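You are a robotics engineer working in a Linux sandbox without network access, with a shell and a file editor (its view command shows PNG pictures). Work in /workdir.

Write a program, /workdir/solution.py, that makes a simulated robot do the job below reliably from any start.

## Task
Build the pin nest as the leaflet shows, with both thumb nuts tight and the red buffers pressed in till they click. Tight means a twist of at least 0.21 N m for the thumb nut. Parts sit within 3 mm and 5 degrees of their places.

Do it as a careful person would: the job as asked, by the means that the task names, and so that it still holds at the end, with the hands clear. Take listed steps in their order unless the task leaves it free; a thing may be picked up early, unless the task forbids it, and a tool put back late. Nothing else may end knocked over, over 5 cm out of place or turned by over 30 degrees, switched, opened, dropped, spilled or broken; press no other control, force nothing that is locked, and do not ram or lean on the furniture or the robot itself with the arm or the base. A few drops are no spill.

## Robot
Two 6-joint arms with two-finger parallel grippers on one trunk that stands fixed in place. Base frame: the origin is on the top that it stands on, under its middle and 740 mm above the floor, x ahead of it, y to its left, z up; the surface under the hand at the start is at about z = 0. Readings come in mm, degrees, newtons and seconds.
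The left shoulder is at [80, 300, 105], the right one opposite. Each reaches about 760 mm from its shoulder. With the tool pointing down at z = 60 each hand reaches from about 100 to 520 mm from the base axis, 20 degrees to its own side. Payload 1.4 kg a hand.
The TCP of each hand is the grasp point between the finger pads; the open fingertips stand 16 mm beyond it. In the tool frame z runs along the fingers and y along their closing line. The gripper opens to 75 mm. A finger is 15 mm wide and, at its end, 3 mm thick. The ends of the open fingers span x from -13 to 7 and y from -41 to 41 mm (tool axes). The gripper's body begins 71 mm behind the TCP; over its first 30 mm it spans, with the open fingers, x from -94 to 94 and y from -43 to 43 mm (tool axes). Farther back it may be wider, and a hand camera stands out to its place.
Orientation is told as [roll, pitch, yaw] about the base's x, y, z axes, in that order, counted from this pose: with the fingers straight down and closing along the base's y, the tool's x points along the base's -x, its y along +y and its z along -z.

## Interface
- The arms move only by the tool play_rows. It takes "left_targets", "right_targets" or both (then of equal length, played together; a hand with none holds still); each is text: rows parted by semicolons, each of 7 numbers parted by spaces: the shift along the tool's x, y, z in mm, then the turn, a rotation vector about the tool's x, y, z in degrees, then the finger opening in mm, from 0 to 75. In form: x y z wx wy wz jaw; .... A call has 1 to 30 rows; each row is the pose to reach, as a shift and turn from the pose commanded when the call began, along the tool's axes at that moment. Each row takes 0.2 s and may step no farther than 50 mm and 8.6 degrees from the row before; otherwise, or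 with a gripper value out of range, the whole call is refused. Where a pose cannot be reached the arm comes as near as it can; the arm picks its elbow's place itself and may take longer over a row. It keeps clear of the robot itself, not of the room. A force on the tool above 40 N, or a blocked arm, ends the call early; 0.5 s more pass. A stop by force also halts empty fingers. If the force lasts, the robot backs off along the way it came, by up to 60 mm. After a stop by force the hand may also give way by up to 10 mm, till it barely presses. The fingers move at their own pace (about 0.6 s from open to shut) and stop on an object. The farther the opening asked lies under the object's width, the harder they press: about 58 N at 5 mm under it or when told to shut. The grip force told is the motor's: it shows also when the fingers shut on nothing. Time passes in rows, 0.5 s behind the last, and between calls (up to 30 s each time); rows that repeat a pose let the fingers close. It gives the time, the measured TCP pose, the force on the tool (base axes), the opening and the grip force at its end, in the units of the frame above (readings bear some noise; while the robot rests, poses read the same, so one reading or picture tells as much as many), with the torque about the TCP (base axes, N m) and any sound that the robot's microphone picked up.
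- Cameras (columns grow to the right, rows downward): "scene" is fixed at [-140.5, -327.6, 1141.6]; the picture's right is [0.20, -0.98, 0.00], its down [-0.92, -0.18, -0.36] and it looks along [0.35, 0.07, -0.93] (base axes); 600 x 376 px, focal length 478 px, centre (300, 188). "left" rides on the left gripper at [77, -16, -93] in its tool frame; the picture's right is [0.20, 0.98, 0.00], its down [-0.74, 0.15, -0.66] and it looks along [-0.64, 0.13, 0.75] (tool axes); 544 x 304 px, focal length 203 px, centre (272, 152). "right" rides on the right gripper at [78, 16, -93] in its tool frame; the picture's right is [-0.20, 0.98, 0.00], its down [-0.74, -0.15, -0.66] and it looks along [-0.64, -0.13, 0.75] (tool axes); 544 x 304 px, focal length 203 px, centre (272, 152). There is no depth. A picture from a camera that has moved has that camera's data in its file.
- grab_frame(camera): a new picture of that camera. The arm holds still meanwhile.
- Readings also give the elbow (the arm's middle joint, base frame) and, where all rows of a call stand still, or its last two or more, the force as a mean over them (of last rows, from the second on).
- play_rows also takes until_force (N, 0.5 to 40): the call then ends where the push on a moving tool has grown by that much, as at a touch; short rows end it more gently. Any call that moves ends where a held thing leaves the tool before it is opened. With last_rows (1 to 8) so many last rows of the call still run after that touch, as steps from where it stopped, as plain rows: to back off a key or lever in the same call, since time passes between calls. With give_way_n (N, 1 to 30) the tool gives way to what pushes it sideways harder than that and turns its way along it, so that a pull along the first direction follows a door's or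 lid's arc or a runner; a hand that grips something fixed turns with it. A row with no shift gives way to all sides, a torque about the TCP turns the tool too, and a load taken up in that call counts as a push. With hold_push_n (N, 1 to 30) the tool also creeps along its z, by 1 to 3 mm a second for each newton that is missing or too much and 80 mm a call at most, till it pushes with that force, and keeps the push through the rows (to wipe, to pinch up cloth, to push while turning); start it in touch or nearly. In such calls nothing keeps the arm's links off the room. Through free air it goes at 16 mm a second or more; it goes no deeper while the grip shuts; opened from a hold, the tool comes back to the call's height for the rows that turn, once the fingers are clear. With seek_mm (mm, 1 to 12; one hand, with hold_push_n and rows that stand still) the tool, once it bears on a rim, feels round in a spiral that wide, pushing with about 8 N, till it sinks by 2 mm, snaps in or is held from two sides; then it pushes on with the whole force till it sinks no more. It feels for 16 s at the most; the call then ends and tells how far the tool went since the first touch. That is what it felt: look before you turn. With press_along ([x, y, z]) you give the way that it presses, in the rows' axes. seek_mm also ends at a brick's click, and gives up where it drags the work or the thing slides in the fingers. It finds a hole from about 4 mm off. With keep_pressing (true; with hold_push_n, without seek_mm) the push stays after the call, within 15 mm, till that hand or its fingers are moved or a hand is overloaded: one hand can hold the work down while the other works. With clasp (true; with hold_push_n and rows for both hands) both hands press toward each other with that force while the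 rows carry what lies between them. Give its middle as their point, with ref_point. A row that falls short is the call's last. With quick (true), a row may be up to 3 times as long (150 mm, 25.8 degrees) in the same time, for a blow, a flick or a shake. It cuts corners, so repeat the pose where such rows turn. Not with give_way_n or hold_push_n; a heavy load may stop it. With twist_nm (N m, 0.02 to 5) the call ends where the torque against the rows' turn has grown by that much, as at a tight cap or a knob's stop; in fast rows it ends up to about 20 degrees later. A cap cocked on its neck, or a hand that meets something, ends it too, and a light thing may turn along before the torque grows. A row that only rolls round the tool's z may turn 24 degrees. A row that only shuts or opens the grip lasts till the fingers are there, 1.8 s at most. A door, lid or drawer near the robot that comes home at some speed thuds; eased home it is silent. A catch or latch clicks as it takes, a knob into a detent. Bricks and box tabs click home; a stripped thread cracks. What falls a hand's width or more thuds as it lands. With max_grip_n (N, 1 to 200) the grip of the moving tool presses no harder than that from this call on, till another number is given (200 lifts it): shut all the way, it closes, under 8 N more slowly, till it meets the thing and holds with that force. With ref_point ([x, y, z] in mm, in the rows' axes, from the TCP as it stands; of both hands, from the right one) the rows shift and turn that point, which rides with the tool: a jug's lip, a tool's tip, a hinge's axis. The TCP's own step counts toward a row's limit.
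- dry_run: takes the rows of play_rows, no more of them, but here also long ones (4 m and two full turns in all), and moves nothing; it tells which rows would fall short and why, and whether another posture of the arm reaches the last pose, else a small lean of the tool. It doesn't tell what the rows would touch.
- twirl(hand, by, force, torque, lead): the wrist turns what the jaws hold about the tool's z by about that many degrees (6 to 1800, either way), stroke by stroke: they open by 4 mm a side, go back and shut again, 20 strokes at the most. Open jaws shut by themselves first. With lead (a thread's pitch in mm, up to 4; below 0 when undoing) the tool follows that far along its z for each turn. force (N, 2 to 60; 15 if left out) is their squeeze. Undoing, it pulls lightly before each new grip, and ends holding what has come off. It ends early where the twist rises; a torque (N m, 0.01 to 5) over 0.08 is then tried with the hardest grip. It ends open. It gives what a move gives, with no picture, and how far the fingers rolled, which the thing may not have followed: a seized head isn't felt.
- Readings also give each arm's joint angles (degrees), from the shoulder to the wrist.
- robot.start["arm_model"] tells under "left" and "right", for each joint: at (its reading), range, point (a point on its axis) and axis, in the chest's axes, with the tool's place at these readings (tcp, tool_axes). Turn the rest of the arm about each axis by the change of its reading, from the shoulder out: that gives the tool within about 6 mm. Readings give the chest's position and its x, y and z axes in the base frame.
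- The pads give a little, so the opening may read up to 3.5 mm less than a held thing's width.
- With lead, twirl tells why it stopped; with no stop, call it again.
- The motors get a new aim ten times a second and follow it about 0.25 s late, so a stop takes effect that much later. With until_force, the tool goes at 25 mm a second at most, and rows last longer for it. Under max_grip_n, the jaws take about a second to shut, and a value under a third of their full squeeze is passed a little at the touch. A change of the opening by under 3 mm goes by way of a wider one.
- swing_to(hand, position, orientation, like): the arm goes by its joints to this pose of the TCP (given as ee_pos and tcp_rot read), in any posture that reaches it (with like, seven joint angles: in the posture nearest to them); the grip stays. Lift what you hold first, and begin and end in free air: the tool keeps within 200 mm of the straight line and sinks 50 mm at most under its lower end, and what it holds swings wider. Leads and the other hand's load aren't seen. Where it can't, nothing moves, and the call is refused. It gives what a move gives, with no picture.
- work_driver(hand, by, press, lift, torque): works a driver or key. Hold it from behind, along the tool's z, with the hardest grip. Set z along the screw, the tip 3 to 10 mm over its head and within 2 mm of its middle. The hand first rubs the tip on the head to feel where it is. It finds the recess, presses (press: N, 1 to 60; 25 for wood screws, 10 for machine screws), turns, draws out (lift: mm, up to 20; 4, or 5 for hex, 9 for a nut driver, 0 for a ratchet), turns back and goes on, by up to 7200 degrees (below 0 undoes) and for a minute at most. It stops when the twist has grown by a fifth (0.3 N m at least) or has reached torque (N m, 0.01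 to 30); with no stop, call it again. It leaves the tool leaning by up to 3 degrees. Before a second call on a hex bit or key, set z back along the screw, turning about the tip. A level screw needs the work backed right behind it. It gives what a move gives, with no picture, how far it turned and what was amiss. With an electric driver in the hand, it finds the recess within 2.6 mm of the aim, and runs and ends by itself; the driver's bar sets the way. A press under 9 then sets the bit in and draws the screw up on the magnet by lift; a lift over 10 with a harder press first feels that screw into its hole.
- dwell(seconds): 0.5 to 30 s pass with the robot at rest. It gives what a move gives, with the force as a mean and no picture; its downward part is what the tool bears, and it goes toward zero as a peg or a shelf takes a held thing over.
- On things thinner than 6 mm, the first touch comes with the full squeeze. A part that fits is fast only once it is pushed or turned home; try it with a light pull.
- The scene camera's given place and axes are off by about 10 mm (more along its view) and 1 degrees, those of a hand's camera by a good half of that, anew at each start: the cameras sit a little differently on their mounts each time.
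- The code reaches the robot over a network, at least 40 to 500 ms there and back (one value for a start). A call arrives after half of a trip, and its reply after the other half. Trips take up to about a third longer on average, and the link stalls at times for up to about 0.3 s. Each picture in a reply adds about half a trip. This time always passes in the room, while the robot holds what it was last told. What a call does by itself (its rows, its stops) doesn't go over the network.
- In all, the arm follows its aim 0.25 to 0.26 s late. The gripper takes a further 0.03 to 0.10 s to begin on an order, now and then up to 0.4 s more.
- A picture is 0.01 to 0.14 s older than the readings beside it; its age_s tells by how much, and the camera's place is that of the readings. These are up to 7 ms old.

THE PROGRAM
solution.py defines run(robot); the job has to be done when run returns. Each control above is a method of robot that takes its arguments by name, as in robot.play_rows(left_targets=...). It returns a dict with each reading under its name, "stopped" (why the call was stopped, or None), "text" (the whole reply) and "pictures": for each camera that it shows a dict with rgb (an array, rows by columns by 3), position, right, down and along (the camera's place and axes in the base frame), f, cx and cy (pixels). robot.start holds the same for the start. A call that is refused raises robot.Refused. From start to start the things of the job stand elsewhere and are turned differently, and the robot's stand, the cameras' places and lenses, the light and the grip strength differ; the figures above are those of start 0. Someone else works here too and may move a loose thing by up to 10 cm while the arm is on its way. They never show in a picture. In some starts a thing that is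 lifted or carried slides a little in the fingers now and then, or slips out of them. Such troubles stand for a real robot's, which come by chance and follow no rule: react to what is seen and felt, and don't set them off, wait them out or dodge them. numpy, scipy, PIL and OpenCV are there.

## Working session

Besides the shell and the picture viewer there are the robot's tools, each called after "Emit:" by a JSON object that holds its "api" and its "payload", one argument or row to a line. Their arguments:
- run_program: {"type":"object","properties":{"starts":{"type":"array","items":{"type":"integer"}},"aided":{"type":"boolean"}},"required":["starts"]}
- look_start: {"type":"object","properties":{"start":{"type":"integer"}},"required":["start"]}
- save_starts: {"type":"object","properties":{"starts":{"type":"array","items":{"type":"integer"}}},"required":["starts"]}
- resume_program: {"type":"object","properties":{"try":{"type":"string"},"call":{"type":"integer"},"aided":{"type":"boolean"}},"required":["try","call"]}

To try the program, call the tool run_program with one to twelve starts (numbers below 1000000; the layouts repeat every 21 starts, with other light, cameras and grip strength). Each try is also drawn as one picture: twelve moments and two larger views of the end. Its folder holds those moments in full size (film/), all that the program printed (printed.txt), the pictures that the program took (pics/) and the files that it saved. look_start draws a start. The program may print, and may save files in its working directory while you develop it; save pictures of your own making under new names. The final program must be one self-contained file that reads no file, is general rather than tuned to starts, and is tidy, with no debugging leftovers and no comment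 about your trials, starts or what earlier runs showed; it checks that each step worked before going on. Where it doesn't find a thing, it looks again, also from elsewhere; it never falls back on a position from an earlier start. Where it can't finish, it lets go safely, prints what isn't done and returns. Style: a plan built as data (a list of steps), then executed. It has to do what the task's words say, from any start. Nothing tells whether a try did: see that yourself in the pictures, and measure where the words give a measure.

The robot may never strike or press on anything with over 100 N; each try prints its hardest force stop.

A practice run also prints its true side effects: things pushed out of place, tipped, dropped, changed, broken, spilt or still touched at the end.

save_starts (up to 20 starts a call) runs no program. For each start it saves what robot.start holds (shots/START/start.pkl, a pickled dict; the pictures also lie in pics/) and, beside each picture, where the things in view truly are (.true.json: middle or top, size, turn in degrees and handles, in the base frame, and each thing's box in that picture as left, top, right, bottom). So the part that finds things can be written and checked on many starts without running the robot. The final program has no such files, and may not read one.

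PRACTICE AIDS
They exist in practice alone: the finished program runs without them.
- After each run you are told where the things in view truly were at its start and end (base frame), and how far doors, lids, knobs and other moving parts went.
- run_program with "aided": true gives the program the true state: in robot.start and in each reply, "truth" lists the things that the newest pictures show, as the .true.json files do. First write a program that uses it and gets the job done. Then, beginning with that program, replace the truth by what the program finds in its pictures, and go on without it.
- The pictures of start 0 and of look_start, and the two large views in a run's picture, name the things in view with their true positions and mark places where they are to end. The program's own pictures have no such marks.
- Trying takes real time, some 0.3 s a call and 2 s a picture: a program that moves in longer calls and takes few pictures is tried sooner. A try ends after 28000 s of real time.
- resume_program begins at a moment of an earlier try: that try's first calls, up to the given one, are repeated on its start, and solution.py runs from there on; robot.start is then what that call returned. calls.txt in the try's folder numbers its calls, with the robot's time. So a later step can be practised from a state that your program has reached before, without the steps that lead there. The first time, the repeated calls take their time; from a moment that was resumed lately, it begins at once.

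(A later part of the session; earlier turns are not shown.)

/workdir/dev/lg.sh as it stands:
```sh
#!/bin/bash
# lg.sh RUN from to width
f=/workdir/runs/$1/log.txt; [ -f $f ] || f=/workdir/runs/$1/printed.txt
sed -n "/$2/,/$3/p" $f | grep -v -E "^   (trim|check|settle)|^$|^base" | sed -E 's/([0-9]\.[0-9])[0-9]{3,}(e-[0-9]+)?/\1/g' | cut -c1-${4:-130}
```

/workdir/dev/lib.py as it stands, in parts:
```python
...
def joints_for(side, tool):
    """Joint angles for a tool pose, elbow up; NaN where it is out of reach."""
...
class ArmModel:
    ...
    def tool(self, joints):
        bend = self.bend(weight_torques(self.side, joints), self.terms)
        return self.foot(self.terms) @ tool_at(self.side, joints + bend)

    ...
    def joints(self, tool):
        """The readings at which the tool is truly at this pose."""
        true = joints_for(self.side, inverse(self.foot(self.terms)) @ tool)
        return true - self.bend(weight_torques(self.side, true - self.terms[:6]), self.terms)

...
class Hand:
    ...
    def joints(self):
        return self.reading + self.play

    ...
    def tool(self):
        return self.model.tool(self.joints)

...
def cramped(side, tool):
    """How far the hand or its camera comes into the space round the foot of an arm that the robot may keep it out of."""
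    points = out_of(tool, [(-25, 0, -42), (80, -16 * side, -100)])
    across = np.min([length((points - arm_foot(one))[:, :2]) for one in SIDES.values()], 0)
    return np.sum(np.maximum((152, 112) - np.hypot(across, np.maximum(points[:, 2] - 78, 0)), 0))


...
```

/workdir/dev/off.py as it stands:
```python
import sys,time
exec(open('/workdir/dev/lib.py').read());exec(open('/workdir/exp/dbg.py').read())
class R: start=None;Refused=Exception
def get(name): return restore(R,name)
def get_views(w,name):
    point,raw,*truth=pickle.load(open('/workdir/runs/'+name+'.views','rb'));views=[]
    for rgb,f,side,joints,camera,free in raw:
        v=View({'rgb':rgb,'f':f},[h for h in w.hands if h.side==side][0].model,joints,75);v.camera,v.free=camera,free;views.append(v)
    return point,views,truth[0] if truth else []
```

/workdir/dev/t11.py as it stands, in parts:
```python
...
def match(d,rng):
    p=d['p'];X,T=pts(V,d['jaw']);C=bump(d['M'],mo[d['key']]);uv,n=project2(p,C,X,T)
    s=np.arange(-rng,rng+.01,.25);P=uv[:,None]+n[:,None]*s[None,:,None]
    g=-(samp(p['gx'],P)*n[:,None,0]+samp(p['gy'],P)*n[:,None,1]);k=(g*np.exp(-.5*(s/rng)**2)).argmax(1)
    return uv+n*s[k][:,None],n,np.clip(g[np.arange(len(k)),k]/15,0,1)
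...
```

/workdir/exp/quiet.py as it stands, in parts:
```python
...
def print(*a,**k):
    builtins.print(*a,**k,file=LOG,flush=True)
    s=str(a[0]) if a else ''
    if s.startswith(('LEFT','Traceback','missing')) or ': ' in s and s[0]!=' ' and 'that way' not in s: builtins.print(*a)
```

```bash
cd /workdir; bash dev/lg.sh 041_start136 "== steel pin 6 in" "== sleeve 1" 170 | head -60; echo ......; bash dev/lg.sh 041_start136 "== thumb nut 1 on" "== thumb nut 2 on" 150 | grep -v -E "#[0-9]+ (base|nut)" | head -230
```

```text
== steel pin 6 in its hole  t 425.3 call 272 real 572
   chose 32.3 left [202.31 200.64  35.79] lean 0.1 tilt 19.9 spin -0.1
   #81 part score 0.70 seen 1.00 moved [-2.27 -0.08  0.65  0.11 -0.1  -0.  ]
steel pin 6 in its hole: something holds the left hand back
== steel pin 6 in its hole upset t 434.1 call 277 real 583
   sure of steel pin [(0.32, [296.0, 338.0, 35.0], 0), (0.31, [305.0, 348.0, 35.0], 0), (0.31, [235.0, 350.0, 35.0], 0), (0.28, [246.0, 195.0, 34.0], 0), (0.26, [223.0, 1
   sure of steel pin [(0.44, [243.0, 194.0, 17.0], 95), (0.42, [254.0, 353.0, 14.0], 102), (0.39, [308.0, 347.0, 18.0], 98), (0.25, [289.0, 110.0, 32.0], 101), (0.2, [280
   searched [197.92 208.08  19.4 ] 3 missing {'steel pin': 1}
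   sure of steel pin [(0.36, [251.0, 869.0, 35.0], 0), (0.3, [494.0, -175.0, 35.0], 0), (0.3, [265.0, -94.0, 54.0], 0), (0.29, [262.0, -220.0, 35.0], 0), (0.26, [497.0, -
   sure of steel pin [(0.23, [256.0, -181.0, 33.0], 100), (0.15, [209.0, 866.0, 13.0], 100), (0.14, [303.0, -216.0, 35.0], 98), (0.13, [276.0, -212.0, 35.0], 98), (0.12, 
   swept; missing {'steel pin': 1}
   sure of steel pin [(0.38, [247.0, 854.0, 35.0], 0), (0.36, [495.0, -212.0, 35.0], 0), (0.36, [251.0, 869.0, 35.0], 0), (0.34, [255.0, 640.0, 33.0], 0), (0.32, [236.0, 
   sure of steel pin [(0.74, [240.0, 194.0, 20.0], 86), (0.4, [203.0, 855.0, 14.0], 102), (0.33, [284.0, -85.0, 30.0], 102), (0.33, [279.0, -97.0, 31.0], 100), (0.23, [21
   swept; missing {}
   truth steel pin [247.0, 194.0, 20.0] tilt 83 ours (array([240., 194.,  20.]), 86)
== steel pin 6 in its hole  t 542.8 call 342 real 708
   chose 88.4 left [240.12 193.74  19.56] lean 86.1 tilt 85.0 spin 11.8
   #82 part score 0.73 seen 1.00 moved [-1.3   0.69  0.77 -0.31 -1.16  0.18]
   #83 part score 0.67 seen 1.00 moved [-0.06 -0.33  0.72 -0.06 -0.21  0.08]
   off by [ 3.65 -2.24  1.27]
steel pin 6 in its hole: the hand does not get to the steel pin
== steel pin 6 in its hole upset t 570.1 call 354 real 732
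   searched [255.81 186.8   28.26] 3 missing {}
   truth steel pin [247.0, 193.0, 20.0] tilt 83 ours (array([239., 194.,  22.]), 85)
== steel pin 6 in its hole  t 586.8 call 368 real 752
   chose 110.7 left [238.73 194.27  21.91] lean 84.7 tilt 97.0 spin 2.2
   #84 part score 0.71 seen 1.00 moved [-0.42 -1.39 -0.39  0.05  0.19 -0.69]
   #85 part score 0.71 seen 1.00 moved [ 0.65  0.36  0.62 -0.12 -0.47  0.48]
   off by [ 1.   -0.48  3.12]
   width 26.4 58.3
   #86 held score 0.68 seen 0.90 moved [ 0.12  0.38 -0.89 -0.21 -0.85 -0.25]
   grip [49.91 -0.09  5.  ] 94.5
   #87 held score 0.76 seen 0.90 moved [ 0.21  0.01  0.35 -0.32  0.4   0.23]
   eased to 5.5
   #88 held score 0.85 seen 0.90 moved [  2.46   1.47 -69.87  63.24 -75.34   0.49]
   swung to -3.2 lean 36.1 [ 6.   -0.24 49.53]
   dry run 13 left hand would fall short: row 10 (row 10: joint 4 at its end (1 is at the shoulder); short by 32.0 mm and 329.0 degrees; another posture of the arm 
   #89 held score 0.88 seen 0.90 moved [ 0.43 -0.06  0.1  -0.09 -0.19  0.01]
   #90 base score 0.82 seen 0.43 moved [-1.37 -1.42  1.7  -0.15  0.   -0.06]
   foot from entry [ 0.54 -3.95 67.51] [-0.73  1.01]
   #91 held score 0.84 seen 0.90 moved [ 0.04 -0.14  0.04 -0.13 -0.06  0.01]
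   #92 base score 0.85 seen 0.35 moved [-0.37  1.59  0.35 -0.02  0.17 -0.06]
   foot from entry [-1.68  0.52  2.48] [ 0.17 -0.1 ]
   landed [ 1.02 -0.47 -8.25]
   #93 held score 0.76 seen 0.89 moved [-0.38  0.32 -0.17  0.24  0.28 -0.01]
   #94 base score 0.85 seen 0.35 moved [-1.91 -0.59 -0.29 -0.2   0.13 -0.27]
   foot from entry [ 0.41  0.85 -8.4 ] [ 0.42 -1.66]
   lowered [ 0.66 -0.9   2.68] [3.1, -6.5, 3.6] 
   eased [ 1.93 -1.04  3.3 ]
   #95 base score 0.88 seen 0.38 moved [ 0.33 -1.54 -0.74 -0.15 -0.06  0.12]
   #96 seated score 0.75 seen 1.00 moved [ 0.35  0.61  2.43 -0.01  0.36 -0.  ]
== sleeve 1 on its stud  t 658.3 call 411 real 856
......
== thumb nut 1 on its stud  t 787.1 call 495 real 1088
   chose 37.4 right [ 156.27 -473.87    8.77] lean 0.0 tilt -6.3 spin -0.0
   #131 part score 0.81 seen 1.00 moved [ 0.82  0.55  0.09  0.05 -0.07 -0.  ]
   #132 part score 0.74 seen 1.00 moved [ 0.01 -0.54  0.53 -0.01  0.1   0.01]
   off by [ 0.25  1.33 -1.31]
   width 26.4 58.0
   #133 held score 0.73 seen 0.59 moved [-0.25  0.27  0.17 -0.05  0.38  0.01]
   grip [-1.03 -0.12 18.64] -0.6
   dry run 13 right hand would fall short: row 9, 10, 11, 12, 13 (row 9: joint 6 at its end (1 is at the shoulder); short by 22.0 mm and 179.0 degrees
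thumb nut 1 on its stud: the right hand cannot get there that way
== thumb nut 1 on its stud  t 803.4 call 509 real 1119
   dry run 12 right hand would fall short: row 9 (row 9: joint 6 at its end (1 is at the shoulder); short by 29.0 mm and 188.0 degrees; another postur
   #134 held score 0.76 seen 0.58 moved [ 0.05 -0.47  0.43 -1.38  0.26 -0.  ]
   foot from entry [-4.95  0.54 33.95] [1.28 0.78]
   #136 held score 0.73 seen 0.57 moved [ 0.1  -0.3   0.17  0.31 -0.02  0.01]
   foot from entry [ 0.5  -2.24  4.46] [ 0.13 -0.15]
   landed [-0.42 -0.04 -1.28]
   #138 held score 0.73 seen 0.58 moved [-0.06  0.14  0.19  1.17 -0.23 -0.02]
   foot from entry [ 0.01 -1.01 -0.57] [ 1.86 -1.03]
   #140 held score 0.76 seen 0.57 moved [ 0.03 -0.12  0.15 -0.87  0.21 -0.02]
   foot from entry [ 0.55 -0.96  3.59] [0.35 0.87]
   landed [ 0.13 -0.82 -0.14]
   #142 held score 0.71 seen 0.56 moved [-0.02 -0.18  0.1   0.34  0.01 -0.01]
   foot from entry [-0.11 -1.39  0.15] [2.33 1.58]
   #144 held score 0.75 seen 0.57 moved [-0.14 -0.19  0.18 -0.48  0.11 -0.01]
   foot from entry [-0.75 -0.62  2.75] [0.6  0.81]
   landed [-0.4   0.07 -0.41]
   #146 held score 0.75 seen 0.58 moved [-0.2   0.13  0.24  0.8  -0.25 -0.  ]
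   foot from entry [-0.14 -1.47  0.23] [1.41 1.  ]
   #148 held score 0.73 seen 0.58 moved [ 0.13  0.14 -0.01  0.76 -0.11  0.02]
   foot from entry [-0.81  1.17  4.69] [-0.22 -0.61]
   landed [ 0.17 -0.32 -0.51]
   #150 held score 0.66 seen 0.56 moved [ 0.1   0.23  0.02  1.92 -0.35  0.01]
   foot from entry [ 0.17 -1.17  0.16] [ 0.86 -0.82]
   #152 held score 0.70 seen 0.59 moved [ 0.07  0.22 -0.12  1.42 -0.23  0.03]
   foot from entry [ 1.34 -1.64  3.86] [ 0.05 -1.36]
   landed [ 0.04 -0.16 -0.43]
   #154 held score 0.72 seen 0.59 moved [-0.14 -0.09  0.17 -0.83  0.14  0.01]
   foot from entry [-0.04 -1.15  0.19] [1.95 0.02]
thumb nut 1 on its stud: the nut does not find its place
== thumb nut 1 on its stud upset t 871.1 call 555 real 1348
   relay 0 39.0 [179.21 -25.34  17.11]
   #156 held score 0.82 seen 0.59 moved [-0.69  0.14 -0.86 -0.15 -0.64 -0.01]
   #157 part score 0.89 seen 1.00 moved [-0.65  1.28  0.64  0.02 -0.01 -0.  ]
   searched [ 305.01 -196.91   72.25] 3 missing {}
== thumb nut 1 on its stud  t 906.2 call 577 real 1398
   chose 23.2 right [178.85 -26.53   7.79] lean 0.0 tilt -8.7 spin -0.0
   dry run 11 right hand would fall short: row 8, 9, 10, 11 (row 8: joint 6 at its end (1 is at the shoulder); short by 16.0 mm and 153.0 degrees; ano
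thumb nut 1 on its stud: the right hand cannot get there that way
== thumb nut 1 on its stud  t 906.2 call 578 real 1399
   chose 23.3 right [178.85 -26.53   7.79] lean 0.0 tilt -6.6 spin -0.0
   dry run 10 right hand would fall short: row 8, 9, 10 (row 8: joint 6 at its end (1 is at the shoulder); short by 18.0 mm and 152.0 degrees; another
thumb nut 1 on its stud: the right hand cannot get there that way
== thumb nut 1 on its stud  t 906.2 call 579 real 1400
   chose 23.7 right [178.85 -26.53   7.79] lean 0.0 tilt -1.0 spin -0.0
   dry run 12 right hand would fall short: row 8, 9, 10, 11, 12 (row 8: joint 6 at its end (1 is at the shoulder); short by 14.0 mm and 155.0 degrees;
thumb nut 1 on its stud: the right hand cannot get there that way
== thumb nut 1 on its stud  t 906.2 call 580 real 1402
   chose 24.3 right [178.85 -26.53   7.79] lean 0.0 tilt -9.2 spin -0.0
   #158 part score 0.83 seen 1.00 moved [ 1.01 -1.27  0.08  0.   -0.02 -0.  ]
   #159 part score 0.76 seen 1.00 moved [ 0.55  0.02  0.17  0.01  0.01 -0.01]
   off by [0.43 0.1  0.73]
   width 26.7 57.7
   #160 held score 0.71 seen 0.59 moved [ 0.15  0.62  0.17 -0.51 -0.17  0.  ]
   grip [-0.86 -0.43 20.93] -0.2
   #161 held score 0.69 seen 0.59 moved [-0.22 -0.19  0.44  0.67 -0.32  0.  ]
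   foot from entry [ 0.05 -2.16 37.49] [-0.58 -0.42]
   #163 held score 0.73 seen 0.60 moved [ 0.2  -0.38  0.16 -0.09  0.05  0.  ]
   foot from entry [-1.13  1.7   4.  ] [-0.16 -0.04]
   landed [ 0.77 -0.36 -1.62]
   #165 held score 0.78 seen 0.60 moved [-0.11 -0.04  0.3   1.05 -0.4  -0.  ]
   foot from entry [ 0.16 -0.56 -1.16] [0.52 0.49]
   #167 held score 0.73 seen 0.59 moved [ 0.01 -0.05  0.11  0.3  -0.09  0.  ]
   foot from entry [-0.22 -0.09  3.68] [-0.18 -0.28]
   landed [-0.27  0.24 -1.35]
   #169 held score 0.78 seen 0.59 moved [-0.02 -0.12  0.28  0.16 -0.05 -0.  ]
   foot from entry [ 0.05 -0.85 -0.72] [1.06 0.49]
   #171 held score 0.74 seen 0.59 moved [-0.   -0.05  0.14  0.2  -0.07 -0.  ]
   foot from entry [ 0.24 -0.54  6.36] [ 0.27 -0.09]
   landed [-2.17 -2.2   0.83]
   #173 held score 0.76 seen 0.59 moved [-0.14 -0.14  0.05  0.02  0.01 -0.  ]
   foot from entry [-3.02 -3.85  1.3 ] [2.73 1.54]
   #175 held score 0.71 seen 0.59 moved [-0.11  0.11 -0.06 -0.19  0.07 -0.  ]
   foot from entry [2.62 0.12 4.42] [-0.31  0.17]
   landed [ 0.05 -0.49 -1.23]
   #177 held score 0.78 seen 0.59 moved [ 0.16  0.02  0.15  1.01 -0.38 -0.01]
   foot from entry [-0.24 -1.05 -0.49] [1.45 0.39]
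   #179 held score 0.74 seen 0.59 moved [-0.14  0.04 -0.   -0.51  0.23 -0.  ]
   foot from entry [ 2.56 -1.    5.8 ] [-0.11  0.76]
   landed [ 0.06 -0.3  -0.85]
   #181 held score 0.78 seen 0.59 moved [ 0.01 -0.13  0.12  0.18 -0.05 -0.  ]
   foot from entry [-0.48 -1.24 -0.39] [2.1 1.5]
thumb nut 1 on its stud: the nut does not find its place
== thumb nut 1 on its stud upset t 976.1 call 630 real 1570
   relay 0 37.6 [180.19 -23.63  19.24]
   #183 held score 0.81 seen 0.59 moved [ 0.05  0.63 -0.5   0.52 -0.36 -0.  ]
   #184 part score 0.87 seen 1.00 moved [ 0.2   0.24  0.59 -0.02  0.02  0.  ]
   searched [ 308.73 -193.7    73.27] 3 missing {}
== thumb nut 1 on its stud  t 1009.0 call 653 real 1624
   chose 22.0 right [180.13 -23.25   7.74] lean 0.0 tilt 1.3 spin 0.0
   #185 part score 0.89 seen 1.00 moved [ 1.66 -0.51  0.39 -0.03 -0.01 -0.  ]
   #186 part score 0.80 seen 1.00 moved [-0.63  0.13  0.5   0.04 -0.03  0.01]
   off by [0.97 1.11 0.25]
   width 26.4 57.7
   #187 held score 0.77 seen 0.59 moved [ 0.55  0.51  0.17 -0.14 -0.02 -0.  ]
   grip [ 0.52 -0.36 20.5 ] -0.3
   #188 held score 0.78 seen 0.59 moved [ 0.37  0.04 -0.2   0.23 -0.14  0.  ]
   foot from entry [-0.55 -1.68 33.42] [-0.24  0.11]
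   #190 held score 0.76 seen 0.59 moved [ 0.01 -0.    0.09  0.48 -0.39  0.  ]
   foot from entry [ 0.53 -0.75  4.03] [-0.61 -0.27]
   landed [ 0.75  0.17 -2.4 ]
   #192 held score 0.75 seen 0.58 moved [ 0.03 -0.07  0.21  0.78 -0.58 -0.01]
   foot from entry [ 0.29 -0.37 -1.41] [ 0.37 -0.47]
== thumb nut 1 tight  t 1034.1 call 672 real 1669
   nut height 8.73 tcp off [ 0.51  1.   20.22]
   stroke 0 [-0.57 -0.81 20.09] 26.7 0.09 1039.3
   nut height 8.42 tcp off [-0.58 -0.35 19.92]
   stroke 1 [-0.96  0.55 19.04] 26.7 0.1 1046.2
   stroke 2 [-1.52  0.99 20.93] 26.7 0.06 1052.8
   stroke 3 [-1.82  0.69 21.12] 26.7 0.1 1059.5
   nut height 7.12 tcp off [-0.34 -0.82 21.5 ]
   stroke 4 [-1.53  1.   20.05] 27.0 0.09 1066.1
   stroke 5 [-1.55  0.92 20.49] 27.0 0.1 1072.8
   stroke 6 [-1.25  0.41 21.07] 27.0 0.07 1079.4
   nut height 5.12 tcp off [-0.08 -0.89 22.89]
   stroke 7 [-1.87  1.2  21.58] 27.0 0.1 1086.3
   stroke 8 [-1.72  1.07 20.36] 27.3 0.11 1093.3
   stroke 9 [-1.55  0.69 20.17] 27.0 0.09 1099.7
   nut height 3.79 tcp off [ 0.89  0.49 21.34]
   stroke 10 [-1.66  1.09 19.86] 27.3 0.12 1106.6
   stroke 11 [-1.87  1.69 20.64] 27.0 0.08 1113.0
   stroke 12 [-1.86  1.47 19.83] 27.3 0.09 1119.7
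   nut height 2.15 tcp off [-0.21 -1.52 22.67]
   stroke 13 [-1.35  0.21 20.99] 27.5 0.17 1126.5
   stroke 14 [-4.19 11.82 24.26] 24.9 0.1 1133.5
   nut height 1.52 tcp off [-0.06 -0.53 21.33]
   stroke 15 [-4.52 12.19 25.95] 21.5 0.19 1141.0
   nut height 1.7 tcp off [-0.05 -1.24 22.26]
   stroke 16 [-1.35  1.17 21.66] 27.3 0.25 1147.9
   nut height 1.8 tcp off [ 0.5   0.2  22.29]
   stroke 17 [-1.63 -0.06 21.31] 27.0 0.26 1154.6
   nut height 1.81 tcp off [ 0.51  0.53 21.76]
   stroke 18 [-1.41  1.62 21.44] 27.0 0.21 1161.5
   nut height 1.79 tcp off [ 0.22 -1.32 21.4 ]
   stroke 19 [-1.17  0.71 21.21] 27.0 0.23 1168.3
   nut height 1.72 tcp off [-0.16 -0.44 21.5 ]
   stroke 20 [-4.85 11.04 23.03] 26.7 0.16 1175.0
   nut height 1.79 tcp off [ 1.43 -1.01 20.89]
   stroke 21 [-1.63  1.84 20.94] 27.0 0.21 1182.2
   nut height 1.73 tcp off [-1.   -0.54 21.  ]
   stroke 22 [-2.06  4.42 20.92] 27.0 0.12 1189.1
   nut height 2.06 tcp off [ 1.25  1.14 21.05]
   stroke 23 [-1.48  0.38 22.1 ] 26.7 0.17 1196.8
thumb nut 1 tight: the nut does not come tight
== thumb nut 1 tight upset t 1199.8 call 736 real 2185
   searched [ 305.41 -196.3    61.25] 3 missing {}
== thumb nut 1 tight  t 1217.5 call 750 real 2204
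   #224 part score 0.82 seen 1.00 moved [ 1.89 -2.72 -1.3  -0.11  0.03 -0.01]
   #225 part score 0.73 seen 1.00 moved [-0.85  0.98  0.61  0.05 -0.05  0.02]
   off by [0.31 0.05 1.02]
   width 26.4 58.1
   #226 held score 0.70 seen 0.59 moved [ 0.68  0.66  0.15  0.65 -0.07 -0.01]
   grip [-0.88 -0.76 21.46] -0.9
   nut height 1.47 tcp off [-0.41 -0.57 21.45]
    stopped in row 18 (right hand): the held thing left the tool; the commanded pose is now the measured one
   nut height 0.96 tcp off [-16.82  10.83  28.69]
   twist -65 0.07 1.07 
   twist -68 0.1 0.94 
   twist -72 0.09 1.04 
   twist -75 0.07 1.0 
   twist -79 0.03 1.08 
   twist -82 0.09 1.08 
   twist -86 0.1 1.07 
   twist -89 0.11 1.1 
   twist -93 0.06 1.05 
   twist -96 0.07 1.37 
   twist -100 0.07 1.55 
   stroke 0 [-14.31  14.61  27.92] 0.0 0.01 1248.3
   nut height 1.41 tcp off [-0.95  0.59 20.1 ]
   stroke 1 [-4.06 11.31 23.81] 26.1 0.21 1255.5
   nut height 1.41 tcp off [-0.64 -0.94 21.89]
   stroke 2 [-1.6   0.48 22.22] 27.0 0.11 1262.2
   nut height 1.5 tcp off [ 0.56  0.64 21.42]
    stopped in row 11 (right hand): the held thing left the tool; the commanded pose is now the measured one
   nut height 0.65 tcp off [-16.52  11.7   29.09]
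   twist -65 0.09 1.17 
   twist -69 0.07 1.02 
   twist -72 0.1 1.13 
   twist -76 0.05 1.04 
   twist -79 0.08 0.97 
   twist -83 0.09 1.11 
   twist -86 0.05 1.15 
   twist -90 0.04 1.37 
   twist -93 0.05 1.46 
   twist -97 0.09 1.65 
   twist -100 0.04 1.65 
   stroke 3 [-14.4   14.56  27.47] 0.0 0.02 1282.7
   nut height 1.46 tcp off [ 0.83  1.59 21.1 ]
   stroke 4 [-1.03  1.64 21.51] 27.0 0.08 1290.1
   nut height 1.48 tcp off [ 0.14  0.3  21.44]
   stroke 5 [-2.38  6.17 21.57] 27.0 0.07 1297.2
   nut height 1.39 tcp off [ 0.5   0.5  21.29]
   stroke 6 [-1.06  0.57 21.38] 27.0 0.08 1303.9
   nut height 1.71 tcp off [ 0.93 -0.21 21.56]
   stroke 7 [-2.96  5.45 21.91] 27.3 0.06 1310.6
   nut height 1.5 tcp off [-0.07  0.34 22.03]
   stroke 8 [-1.06  0.05 21.29] 27.0 0.14 1317.3
   nut height 1.63 tcp off [ 0.72 -0.   21.46]
   stroke 9 [-1.06  1.32 21.1 ] 27.0 0.1 1324.7
   nut height 1.66 tcp off [-0.16  0.03 22.04]
   stroke 10 [-3.39  6.07 21.66] 27.3 0.06 1331.5
   nut height 1.46 tcp off [ 1.31 -0.2  22.43]
   stroke 11 [-1.75  0.59 22.78] 27.3 0.11 1338.2
   nut height 1.21 tcp off [-0.02  0.37 21.75]
   stroke 12 [-2.77  6.   21.43] 27.3 0.06 1345.1
   nut height 1.93 tcp off [-0.32 -1.31 21.04]
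   stroke 13 [-1.19  0.51 21.89] 27.3 0.08 1352.0
   nut height 2.1 tcp off [-0.5  -1.2  20.97]
   stroke 14 [-1.5   0.47 21.49] 27.0 0.11 1359.2
   stroke 15 [-2.59  5.87 21.61] 27.3 0.07 1366.1
   nut height 1.86 tcp off [ 0.69 -0.29 20.65]
   stroke 16 [-2.99  6.32 21.43] 27.3 0.04 1372.8
   nut height 2.04 tcp off [-0.48  0.13 21.85]
   stroke 17 [-1.58  0.61 22.17] 27.3 0.09 1379.5
   stroke 18 [-1.86  0.38 21.61] 27.3 0.13 1385.9
   nut height 1.93 tcp off [ 0.55  0.06 21.23]
   stroke 19 [-4.72 10.57 23.14] 26.4 0.12 1392.6
   nut height 1.57 tcp off [-1.   -0.15 20.9 ]
   stroke 20 [-1.7   0.06 21.69] 27.3 0.12 1399.3
   nut height 2.0 tcp off [ 1.26  0.92 21.2 ]
```

```bash
cd /workdir; cat > dev/x.py <<'E'
exec(open('/workdir/dev/off.py').read())
for n in sys.argv[1:]:
    w=get(n+'.pkl');h=w.hand
    print('#',n,h.name,'jaw',h.jaw,h.opening,'\n  reading',h.reading,'cmd',joints_for(h.side,h.command),'\n  stance',h.stance[:3,3],h.model.joints(h.stance),'cramped %.1f'%cramped(h.side,h.stance),'tool',h.tool[:3,3],'lags',h.lags[[0,2]].ravel())
    print('  ',[l for l in h.reply['text'].splitlines() if not re.match(r'(left|right)_|chest|time|stops|(left|right) joints',l)],h.reply[h.name+'_force'])
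E
grep -n -B1 -E "^[a-z].*: " runs/041_start{130,134,149}/log.txt | grep -v "that way" | grep -v "dry run" | cut -c1-170 | head -60; ls runs/041_start{130,134,136,149}/x*.pkl
```

```text
runs/041_start130/log.txt-70-   #23 part score 0.10 seen 1.00 moved [ 3.86 -1.14  0.25  0.01  0.06 -0.01]
runs/041_start130/log.txt:71:steel pin 2 in its hole: the steel pin is not where it was
--
runs/041_start130/log.txt-187-   #60 seated score 0.85 seen 0.81 moved [ 0.47  0.36  4.77  0.41  0.25 -0.  ]
runs/041_start130/log.txt:188:steel pin 4 in its hole: the steel pin does not sit in its place
--
runs/041_start130/log.txt-381-   #128 seated score 0.37 seen 0.86 moved [ 0.01  0.23  3.33 -0.27 -0.15  0.  ]
runs/041_start130/log.txt:382:sleeve 2 on its stud: the sleeve does not sit in its place
--
--
--
runs/041_start130/log.txt-660-   #221 part score 0.79 seen 1.00 moved [ 0.97 -1.63 -0.28  0.04 -0.02  0.  ]
runs/041_start130/log.txt:661:buffer 2 in its hole: something holds the right hand back
--
--
--
--
runs/041_start130/log.txt-736-   HEARD snap
runs/041_start130/log.txt:737:stops so far: 1 call 733
runs/041_start130/log.txt-738-   lowered [-1.16  2.66 -3.65] [0.7, 4.6, 12.7]  snap
runs/041_start130/log.txt:739:stops so far: 1
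--
--
runs/041_start134/log.txt-220-   #75 part score 0.81 seen 1.00 moved [-0.41 -0.77  0.09  0.08  0.21  0.  ]
runs/041_start134/log.txt:221:steel pin 6 in its hole: something is in the way to the steel pin
--
--
--
--
--
runs/041_start149/log.txt-212-   #70 part score 0.13 seen 1.00 moved [-1.62  5.   -0.38 -0.02 -0.04  0.01]
runs/041_start149/log.txt:213:steel pin 5 in its hole: the steel pin is not where it was
--
runs/041_start149/log.txt-304-   #98 seated score 0.80 seen 1.00 moved [ 0.05  0.05  5.34  0.05  0.71 -0.  ]
runs/041_start149/log.txt:305:steel pin 6 in its hole: the steel pin does not sit in its place
--
--
--
--
--
runs/041_start130/x0106.pkl
runs/041_start130/x0225.pkl
runs/041_start130/x0411.pkl
runs/041_start130/x0490.pkl
runs/041_start130/x0491.pkl
runs/041_start130/x0667.pkl
runs/041_start130/x0692.pkl
runs/041_start130/x0693.pkl
runs/041_start130/x0694.pkl
runs/041_start134/x0213.pkl
runs/041_start134/x0219.pkl
runs/041_start134/x0226.pkl
runs/041_start134/x0227.pkl
runs/041_start136/x0122.pkl
runs/041_start136/x0277.pkl
runs/041_start136/x0354.pkl
runs/041_start136/x0437.pkl
runs/041_start136/x0465.pkl
runs/041_start136/x0466.pkl
runs/041_start136/x0509.pkl
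runs/041_start136/x0555.pkl
runs/041_start136/x0578.pkl
runs/041_start136/x0579.pkl
runs/041_start136/x0580.pkl
runs/041_start136/x0630.pkl
runs/041_start136/x0736.pkl
runs/041_start136/x0863.pkl
runs/041_start136/x1022.pkl
runs/041_start149/x0175.pkl
runs/041_start149/x0176.pkl
runs/041_start149/x0229.pkl
runs/041_start149/x0315.pkl
runs/041_start149/x0331.pkl
runs/041_start149/x0332.pkl
runs/041_start149/x0333.pkl
runs/041_start149/x0334.pkl
runs/041_start149/x0335.pkl
```

```bash
cd /workdir; cat src/b_shapes.py | sed -n 95,170p
```

```text
    return mirrored([(half_x, half_y - cut), (half_x - cut, half_y)])


PITCH, STUD_OUT = 41.5, 95.0
PIN_PLACES = [(0.0, 0.0)] + [(PITCH * np.sin(a * DEG), PITCH * np.cos(a * DEG)) for a in range(0, 360, 60)]
STUD_PLACES = [(0.0, -STUD_OUT), (0.0, STUD_OUT)]
BUFFER_PLACES = [(-47.0, -94.0), (-47.0, 94.0)]

# Where a part goes on the base: the heights at which its foot meets its hole or stud, is surely caught by it, and rests.
Seat = namedtuple("Seat", "kind spot entry caught rest")
PIN_SEATS = [Seat("steel pin" if any(spot) else "brass pin", spot, 18, 15.5, 6) for spot in PIN_PLACES]
SLEEVE_SEATS = [Seat("sleeve", spot, 48, 45.5, 18) for spot in STUD_PLACES]
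KEEPER_SEAT = Seat("keeper", (0.0, 0.0), 62, 34, 30)
NUT_SEATS = [Seat("nut", spot, 48, 46.8, 38) for spot in STUD_PLACES]
BUFFER_SEATS = [Seat("buffer", spot, 18, 15.5, 8) for spot in BUFFER_PLACES]
SEATS = [*PIN_SEATS, *SLEEVE_SEATS, KEEPER_SEAT, *NUT_SEATS, *BUFFER_SEATS]

BASE = Plate(chamfered(63, 112, 5), [(*p, 6.4) for p in PIN_PLACES] + [(*p, 3.9) for p in BUFFER_PLACES], 18)
HOLDER = Plate(chamfered(82, 82, 5), [(0, 0, 6.4)] + [(x, y, 6.4) for x, y in mirrored([(54, 54)])], 18)
KEEPER = Plate(mirrored([(58, 41.8), (17, 68.2), (17, 111)]),
               [(*p, 14.0) for p in PIN_PLACES] + [(*p, 4.2) for p in STUD_PLACES], 8)
STUD = Turned([(3.3, 0), (3.3, 30)], [(3.2, 30)])
PIN = Turned([(5.8, 0), (5.8, 12), (17.7, 12), (17.7, 23.7), (13.8, 23.7), (13.8, 46.3), (5.0, 70)],
             [(5.8, 0), (17.7, 12), (17.6, 23.2), (5.4, 70), (2.7, 70)], 2.5)
SLEEVE = Turned([(9.9, 0), (9.9, 12)], [(9.9, 0), (9.9, 12), (4.0, 12)])
NUT = Turned([(6, 0), (6, 4.6), (13.7, 4.6), (13.7, 14.3)], [(13.7, 4.6), (13.7, 14.3), (3.8, 14.3)])
BUFFER = Turned([(4.1, 0), (4.1, 11), (9.1, 11), (7.8, 27.8)], [(4.1, 0), (9.1, 11), (7.8, 27.8)])

PLATE_REST = Plate(chamfered(40, 55, 1), [], 15)
MOUNTING_PLATE = Plate(chamfered(37, 101, 3), [], 20)
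ARM_FOOT = Turned([(48, 0), (48, 150)], [(48, 0)])
MAST = Turned([(54, 0), (54, 70), (45, 70), (45, 400)], [(54, 0)])

# The outline of the right hand's fingers as its camera sees them: corners for shut jaws, and the edges between them.
FINGER_CORNERS = np.array([
    [6.7, -2.6, 14.4], [6.5, -7.6, -12.3], [5.9, -23.6, -48.5], [4.9, -24.8, -68.0], [5.3, -0.4, 15.4],
    [-7.0, 0.0, 13.2], [-52.8, -2.9, -38.0], [5.9, 2.5, 15.3], [6.5, 7.1, -12.5], [6.1, 24.8, -54.2],
    [6.4, 24.6, -62.0], [-30.0, 24.1, -62.3], [6.1, 0.0, 14.7], [-4.5, -0.8, 15.3], [-53.3, 2.2, -37.6]])
FINGER_EDGES = [(0, 1), (1, 2), (2, 3), (5, 4), (6, 5), (8, 7), (9, 8), (10, 9), (11, 10), (13, 14)]


def finger_corners(side, jaw):
    corners = FINGER_CORNERS + np.outer([-1] * 7 + [1] * 8, [0, jaw / 2, 0])
    return corners * [1, -side, 1]


class Fingers:
    """The finger outline as a shape; its edges all run with the dark side on the same hand."""
    reach = 0

    def __init__(self, side, jaw):
        corners = finger_corners(side, jaw)
        pairs = [pair[::-side] for pair in FINGER_EDGES]
        self.outline = np.vstack([line_points(*np.linspace(corners[a], corners[b], 11)[[1, -2]], 2) for a, b in pairs])

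    def edges(self, eye):
        return self.outline


class Thing:
    """Something in the room: what it is, its shape and where it is believed to be."""

    def __init__(self, kind, shape, place):
        self.kind, self.shape, self.pose = kind, shape, place
        self.misses, self.fastened = 0, False

    @property
    def place(self):
        return self.pose[:3, 3]

    @property
    def middle(self):
        return out_of(self.pose, [0, 0, self.shape.height / 2])

    def distance(self, points):
        return self.shape.distance(into(self.pose, points))
```

```bash
cd /workdir; python3 dev/x.py 041_start136/x0277 041_start136/x0354 041_start130/x0667 041_start134/x0219 041_start148/x0256 041_start148/x0626 041_start148/x0154 041_start138/x0185 041_start138/x0346 041_start138/x0378 | cut -c1-330
```

```text
# 041_start136/x0277 left jaw 49 48.7 
  reading [ 37.92 -32.67 151.26  39.96 102.04  36.14] cmd [ 38.03 -32.65 151.26  40.01 102.16  36.25] 
  stance [200.25 200.66  43.93] [ 39.7  -30.4  144.23  46.77 102.88  37.96] cramped 0.0 tool [197.92 208.08  19.4 ] lags [-0.48  0.16 -3.25 -0.27 -0.65 -0.33  1.06  3.26 -0.35  2.01  1.52  1.98]
   [] [-0.2, 1.0, 0.8]
# 041_start136/x0354 left jaw 49 48.7 
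  reading [ 35.77  17.46 111.4   64.11 102.61  22.98] cmd [ 35.88  17.56 111.45  64.03 102.46  23.06] 
  stance [252.68 188.91  26.32] [ 35.18   6.67 121.29  53.85 101.28  20.53] cramped 0.0 tool [255.81 186.8   28.26] lags [-0.48 -0.32 -3.25 -1.17 -0.93 -0.33  1.06  2.22 -0.35  0.19  0.96  1.98]
   [] [-1.2, -0.1, 0.6]
# 041_start130/x0667 right jaw 42 42.5 
  reading [-87.62 -23.26 134.89  70.07  90.83  31.97] cmd [-87.64 -23.16 134.9   69.82  90.8   31.85] 
  stance [  91.17 -427.69   32.97] [-87.08 -21.24 142.83  57.49  90.27  32.24] cramped 1.5 tool [  86.87 -418.82   73.69] lags [-0.75 -1.07 -0.87 -0.41 -0.69 -0.9   0.42  0.77  0.63  0.5   0.44  0.72]
   ["stopped (right hand): the arm was blocked (hand on the robot's body); the commanded pose is now the measured one"] [0.4, 0.4, 0.8]
# 041_start134/x0219 left jaw 49 48.9 
  reading [-65.44 -13.07 133.25  77.12  82.43  19.12] cmd [-65.43 -13.05 133.26  77.32  82.45  19.1 ] 
  stance [122.21 365.13  43.99] [-67.5  -10.8  139.72  68.19  82.34  20.49] cramped 31.7 tool [123.53 366.07  78.12] lags [-0.52 -0.82 -1.06 -0.79 -1.02 -0.88  0.55  1.21  0.72  0.7   0.95  0.92]
   [] [-0.5, 1.8, -0.1]
# 041_start148/x0256 left jaw 49 48.9 
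  reading [ 78.08  16.11 104.31  54.16  92.77  -0.32] cmd [ 78.17  16.05 104.35  54.09  92.88  -0.23] 
  stance [129.87   0.08  45.62] [77.09 20.61 98.2  60.19 90.67  0.17] cramped 0.0 tool [130.59   3.51  42.62] lags [-0.95 -0.69 -1.77  0.   -0.86 -0.73  1.15  2.36  1.13  1.65  1.    1.29]
   [] [0.3, 0.6, 0.2]
# 041_start148/x0626 left jaw 42 42.2 
  reading [ 45.32  -1.77 129.44  51.15  92.51  27.03] cmd [ 45.39  -1.69 129.52  51.11  92.56  26.99] 
  stance [192.35 149.9   21.54] [ 43.82  -2.01 130.81  50.03  90.81  26.5 ] cramped 0.0 tool [194.33 147.35  25.45] lags [-0.88  0.25 -3.25  0.61 -1.71 -1.12  0.72  3.35 -0.35  2.99  0.28  0.81]
   [] [-0.3, 0.4, 1.4]
# 041_start148/x0154 left jaw 0 26.5 
  reading [ 28.36   9.63 141.13  22.04  24.03  88.22] cmd [ 28.47   9.82 141.01  22.27  23.98  88.11] 
  stance [186.71  30.62  52.32] [ 40.86  -0.99 135.61  34.55  58.06  99.98] cramped 0.0 tool [198.23  36.97  80.32] lags [ 0.14  0.19  0.18 -2.56  0.42 -0.62  1.95  3.29  2.4  -0.28  3.18  1.34]
   [] [0.0, -0.9, 0.5]
# 041_start138/x0185 left jaw 49 48.7 
  reading [-29.56   6.32 122.08  39.45 115.66  65.41] cmd [-29.56   6.16 122.16  39.32 115.69  65.41] 
  stance [314.39 480.98  21.4 ] [-30.54   5.19 122.83  37.59 114.01  63.69] cramped 0.0 tool [312.05 478.94  19.71] lags [-0.04 -3.32 -1.21 -0.2  -0.34 -0.01  1.21 -0.22  1.3   1.42  2.42  2.79]
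   [] [0.1, 0.3, -0.3]
# 041_start138/x0346 left jaw 49 49.3 
  reading [-128.59   -5.85  131.15   75.55   87.56   25.32] cmd [-128.64   -5.97  131.35   75.3    87.77   25.02] 
  stance [ 38.81 387.82  63.74] [-127.4   -22.65  138.38   69.69   88.41   22.77] cramped 35.0 tool [ 36.21 393.46  71.16] lags [-0.45 -1.95 -0.7  -2.81 -0.74 -0.41  0.68  1.15  1.34 -0.42  2.02  2.41]
   [] [-0.9, 1.2, 2.6]
# 041_start138/x0378 left jaw 49 49.0 
  reading [-136.23  -18.35  134.69   72.12   87.08   29.13] cmd [-136.26  -18.34  134.73   72.15   87.25   29.19] 
  stance [ 35.51 387.52  66.32] [-135.81  -24.46  138.91   70.53   86.46   29.15] cramped 38.6 tool [ 25.28 392.97  72.64] lags [-1.4   0.07 -0.38  0.15 -1.55 -1.18  0.24  3.17  2.03  2.71  1.21  1.72]
   [] [-0.8, 0.2, 1.9]
```

```bash
cd /workdir; bash dev/lg.sh 041_start130 "== steel pin 2 in" "== steel pin 3" 150 | head -30; bash dev/lg.sh 041_start130 "== steel pin 4 in" "== steel pin 5" 150 | head -60;  bash dev/lg.sh 041_start130 "== sleeve 2" "== keeper" 150 | head -50
```

```text
== steel pin 2 in its hole  t 203.3 call 103 real 259
   chose 18.6 right [123.65 -35.16  37.  ] lean 0.2 tilt 10.0 spin -0.0
   #23 part score 0.10 seen 1.00 moved [ 3.86 -1.14  0.25  0.01  0.06 -0.01]
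steel pin 2 in its hole: the steel pin is not where it was
== steel pin 2 in its hole upset t 207.4 call 106 real 264
   sure of steel pin [(0.35, [287.0, -63.0, 53.0], 0), (0.31, [288.0, -73.0, 53.0], 0), (0.24, [273.0, -78.0, 53.0], 0), (0.22, [251.0, -118.0, 53.0],
   sure of steel pin [(0.4, [121.0, -110.0, 15.0], 100), (0.29, [273.0, -110.0, 33.0], 100), (0.29, [267.0, -76.0, 33.0], 101), (0.29, [257.0, -94.0, 
   searched [121.36 -37.92 103.25] 2 missing {'steel pin': 1}
   sure of steel pin [(0.22, [131.0, -118.0, 35.0], 0), (0.2, [333.0, -336.0, 58.0], 0), (0.19, [283.0, -100.0, 52.0], 0), (0.17, [231.0, 265.0, 35.0]
   sure of steel pin [(0.66, [121.0, -109.0, 16.0], 100), (0.29, [298.0, -126.0, 32.0], 100), (0.28, [125.0, -118.0, 14.0], 99), (0.27, [663.0, 171.0,
   swept; missing {}
   truth steel pin [121.0, -110.0, 16.0] tilt 99 ours (array([ 121., -109.,   16.]), 100)
== steel pin 2 in its hole  t 267.6 call 142 real 332
   chose 19.2 right [426.43 -75.29  34.98] lean 0.2 tilt 10.0 spin 0.0
   #24 part score 0.76 seen 1.00 moved [ 1.18 -3.35  1.81 -0.07  0.09 -0.01]
   #25 part score 0.65 seen 1.00 moved [-0.53  2.36 -0.34  0.04  0.14  0.04]
   off by [ 0.83 -0.21  1.19]
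   width 26.9 54.2
   #26 held score 0.64 seen 0.72 moved [-0.78 -0.14 -0.16  0.19  0.14 -0.03]
   grip [ 8.12 -0.24 44.03] 9.8
   #27 held score 0.76 seen 0.71 moved [ 0.36 -0.12  0.35 -0.27 -0.74  0.04]
   #28 base score 0.89 seen 0.45 moved [ 0.31 -0.27  0.98 -0.08  0.04  0.07]
   foot from entry [-0.3  -0.26 70.42] [-0.96  0.29]
   #29 held score 0.73 seen 0.67 moved [-0.35  0.14  0.02  0.14  0.2  -0.02]
   #30 base score 0.84 seen 0.40 moved [-0.1   0.2   0.18 -0.06  0.23 -0.23]
   foot from entry [-0.27  0.02  6.63] [ 0.09 -0.17]
   landed [ -1.    -0.77 -10.33]
   #31 held score 0.77 seen 0.51 moved [-0.22  0.55  0.09  0.44  0.1  -0.09]
   #32 base score 0.85 seen 0.39 moved [ 0.21 -0.56  0.16 -0.1   0.08 -0.1 ]
   foot from entry [ -1.     0.26 -10.32] [2.   0.69]
== steel pin 4 in its hole  t 354.2 call 193 real 440
   chose 46.3 right [146.2  206.08  35.87] lean 0.2 tilt -28.0 spin 0.2
   #46 part score 0.84 seen 1.00 moved [ 3.19 -0.98  0.74  0.11 -0.05  0.  ]
   #47 part score 0.81 seen 1.00 moved [-3.12 -0.29  0.94 -0.28  0.16 -0.01]
   off by [ 0.15 -0.16 -0.46]
   width 26.9 53.3
   #48 held score 0.87 seen 0.56 moved [-0.74 -0.78  0.15 -0.75  0.59 -0.33]
   grip [-17.55  -0.32  38.59] -28.8
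   #49 held score 0.77 seen 0.57 moved [ 0.11  1.1   1.11  0.85  0.21 -0.07]
   #50 base score 0.90 seen 0.47 moved [0.18 1.36 1.15 0.02 0.03 0.21]
   foot from entry [ 1.22 -0.49 69.29] [-0.15 -1.11]
   #51 held score 0.72 seen 0.56 moved [-0.1  -1.49  0.27 -1.32  0.06 -0.02]
   #52 base score 0.88 seen 0.38 moved [ 0.04 -0.47  0.22 -0.08  0.07  0.02]
   foot from entry [-0.74 -0.38  6.06] [0.04 0.88]
   landed [-0.07  0.71 -1.48]
   #53 held score 0.77 seen 0.57 moved [ 0.24  1.21  0.11  1.03 -0.03 -0.03]
   #54 base score 0.91 seen 0.37 moved [-0.28  0.85 -1.18 -0.19  0.03  0.25]
   foot from entry [ 0.15  1.16 -0.42] [ 2.57 -0.94]
   #55 held score 0.74 seen 0.56 moved [ 0.18 -1.24  0.15 -1.09 -0.19  0.08]
   #56 base score 0.89 seen 0.38 moved [ 0.38 -0.59  1.02  0.04  0.05 -0.31]
   foot from entry [-0.69  1.23  4.67] [0.15 0.42]
   landed [ -0.54  -0.46 -10.09]
   #57 held score 0.79 seen 0.57 moved [ 0.15  1.09  0.16  0.88 -0.02 -0.03]
   #58 base score 0.89 seen 0.36 moved [-0.7   0.46 -0.18  0.07  0.1   0.12]
   foot from entry [ 0.    0.2  -9.56] [2.17 0.46]
   lowered [ 0.93 -0.6   1.33] [4.9, 0.4, 1.5] 
   #59 base score 0.89 seen 0.42 moved [ 0.8  -0.15 -0.23 -0.12 -0.04 -0.06]
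   #60 seated score 0.85 seen 0.81 moved [ 0.47  0.36  4.77  0.41  0.25 -0.  ]
steel pin 4 in its hole: the steel pin does not sit in its place
== steel pin 4 in its hole upset t 408.8 call 225 real 530
   searched [ 310.87 -143.29   96.51] 3 missing {}
   truth steel pin [121.0, -110.0, 16.0] tilt 99 ours (array([ 121., -109.,   16.]), 100)
== steel pin 4 in its hole  t 430.9 call 239 real 551
   chose -158.9 right [ 310.33 -141.01   44.94] lean 0.3 tilt 19.9 spin 0.3
   #61 part score 0.74 seen 1.00 moved [-1.37 -1.61 -0.12  0.17 -0.14 -0.  ]
   #62 part score 0.71 seen 0.96 moved [ 1.12  0.11 -1.44  0.09 -0.19 -0.02]
   off by [-0.23  0.22 -0.65]
   width 26.9 54.3
   #63 held score 0.72 seen 0.71 moved [ 0.55  1.25  0.08  1.1  -0.61 -0.01]
   grip [10.6   0.04 41.25] 17.3
   #64 held score 0.73 seen 0.72 moved [-0.34 -0.56 -2.31 -5.37  4.11 -0.28]
   #65 base score 0.88 seen 0.50 moved [ 1.04  0.44  0.33  0.09 -0.06  0.24]
   foot from entry [-1.68 -1.12 62.51] [4.2  5.35]
   #66 held score 0.66 seen 0.72 moved [ 0.07  0.67 -0.16  0.51  0.19 -0.13]
   #67 base score 0.79 seen 0.52 moved [-0.11 -0.26 -0.04 -0.14  0.18 -0.31]
   foot from entry [-0.8   2.43  6.47] [ 0.23 -0.7 ]
   landed [ -0.71  -0.89 -12.  ]
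   #68 held score 0.69 seen 0.72 moved [ 0.53 -0.11 -0.15 -0.22 -0.23  0.12]
   #69 base score 0.81 seen 0.53 moved [ 0.37 -0.54  0.2  -0.15 -0.03 -0.05]
   foot from entry [ -0.28  -0.11 -11.92] [2.22 1.55]
   lowered [-0.62 -0.13 -0.25] [3.2, 4.2, 1.4] 
   #70 base score 0.85 seen 0.45 moved [-0.58  0.81 -0.22  0.02 -0.    0.08]
   #71 seated score 0.82 seen 0.98 moved [-0.51 -0.32  2.57  1.43 -0.77  0.  ]
== steel pin 5 in its hole  t 464.8 call 261 real 599
== sleeve 2 on its stud  t 670.3 call 369 real 890
   chose 65.8 right [ 154.43 -258.09    7.49] lean 0.0 tilt -27.9 spin 0.0
   #113 part score 0.89 seen 1.00 moved [-0.65  0.04  0.7   0.01 -0.1  -0.  ]
   #114 part score 0.85 seen 1.00 moved [-0.01 -0.45  0.79 -0.08 -0.08 -0.  ]
   off by [ 1.28  0.04 -0.32]
   width 18.7 54.3
   #115 held score 0.92 seen 0.57 moved [ 0.73  0.08  0.17  0.62 -2.74 -0.06]
   grip [-3.46 -0.15 17.99] -31.0
   relay 0 51.2 [ 235.92 -522.81   17.2 ]
   #116 held score 0.92 seen 0.57 moved [-0.4   0.13  2.14 -0.41  0.86 -0.03]
   #117 part score 0.92 seen 1.00 moved [-0.42 -0.99  0.83 -0.08 -0.05 -0.  ]
   chose 30.0 right [ 228.31 -525.49    6.83] lean 0.0 tilt 5.0 spin -0.0
   #118 part score 0.79 seen 1.00 moved [ 1.36 -0.66  0.84 -0.04 -0.13 -0.  ]
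   #119 part score 0.78 seen 1.00 moved [ 0.07 -0.13  0.78 -0.01 -0.19 -0.  ]
   off by [-1.01  1.02 -0.51]
   width 18.0 54.0
   #120 held score 0.93 seen 0.49 moved [ 0.78 -0.35  0.02 -0.12 -2.96 -0.03]
   grip [-1.94 -0.43 18.48] -3.8
   #121 held score 0.83 seen 0.47 moved [ 0.12  0.39 -1.48 -3.49 -5.82  0.04]
   #122 base score 0.88 seen 0.26 moved [ 2.32 -1.82  1.65 -0.14 -0.02 -0.29]
   foot from entry [-2.88  3.18 32.15] [-5.81  3.08]
   #123 held score 0.86 seen 0.47 moved [ 0.13 -0.01 -0.1  -0.74 -1.12  0.  ]
   #124 base score 0.88 seen 0.25 moved [-2.01  0.45  0.03 -0.05  0.16 -0.04]
   foot from entry [ 2.42 -0.01  4.61] [-1.11  0.5 ]
   landed [-0.04  0.05 -4.05]
   #125 held score 0.87 seen 0.47 moved [-0.   -0.05 -0.12 -0.26 -0.38  0.01]
   #126 base score 0.88 seen 0.24 moved [ 0.37  1.04 -0.6   0.18 -0.01  0.02]
   foot from entry [-0.97 -0.97 -3.87] [0.19 1.68]
   lowered [-0.4  -1.11 24.28] [-1.7, 1.8, 11.5] 
   eased [ 0.37 -0.28 24.26]
   #127 base score 0.91 seen 0.22 moved [-1.14 -0.74  0.72 -0.25  0.05  0.07]
   #128 seated score 0.37 seen 0.86 moved [ 0.01  0.23  3.33 -0.27 -0.15  0.  ]
sleeve 2 on its stud: the sleeve does not sit in its place
== sleeve 2 on its stud upset t 746.9 call 411 real 1033
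   sure of sleeve [(0.44, [310.0, -14.0, 25.0], 0), (0.35, [312.0, -20.0, 24.0], 0), (0.31, [274.0, -187.0, 24.0], 0), (0.29, [402.0, -160.0, 6.0], 0)
   sure of sleeve [(0.66, [311.0, -16.0, 28.0], 91), (0.34, [387.0, -150.0, 10.0], 90), (0.26, [314.0, -11.0, 28.0], 90), (0.24, [253.0, -76.0, 28.0],
   searched [308.69 -13.55  79.26] 3 missing {}
   truth sleeve [311.0, -15.0, 27.0] tilt 90 ours (array([311., -16.,  28.]), 91)
== sleeve 2 on its stud  t 767.7 call 425 real 1058
   chose -115.0 left [311.2  -16.1   28.18] lean 91.1 tilt -48.0 spin 1.2
   #129 part score 0.72 seen 0.67 moved [-0.71  1.57 -2.   -0.27 -0.11  4.71]
   #130 part score 0.83 seen 0.57 moved [ 0.18 -0.29  0.24 -0.78 -0.36 -0.18]
   off by [ 0.51  0.88 -1.07]
   width 17.3 53.9
   #131 held score 0.46 seen 0.56 moved [-0.38  0.15 -1.33  6.43  3.01  0.08]
   grip [-5.88 -0.34 17.48] -42.6
   #132 held score 0.80 seen 0.54 moved [ 0.58  1.44  1.33 -0.07  0.01 -0.01]
   #133 base score 0.88 seen 0.33 moved [-1.31 -2.75 -2.44 -0.05 -0.   -0.45]
   foot from entry [-2.38  3.36 34.84] [ 0.36 -0.34]
   #134 held score 0.72 seen 0.55 moved [-1.21 -1.14 -0.19 -4.53  2.81  0.03]
```

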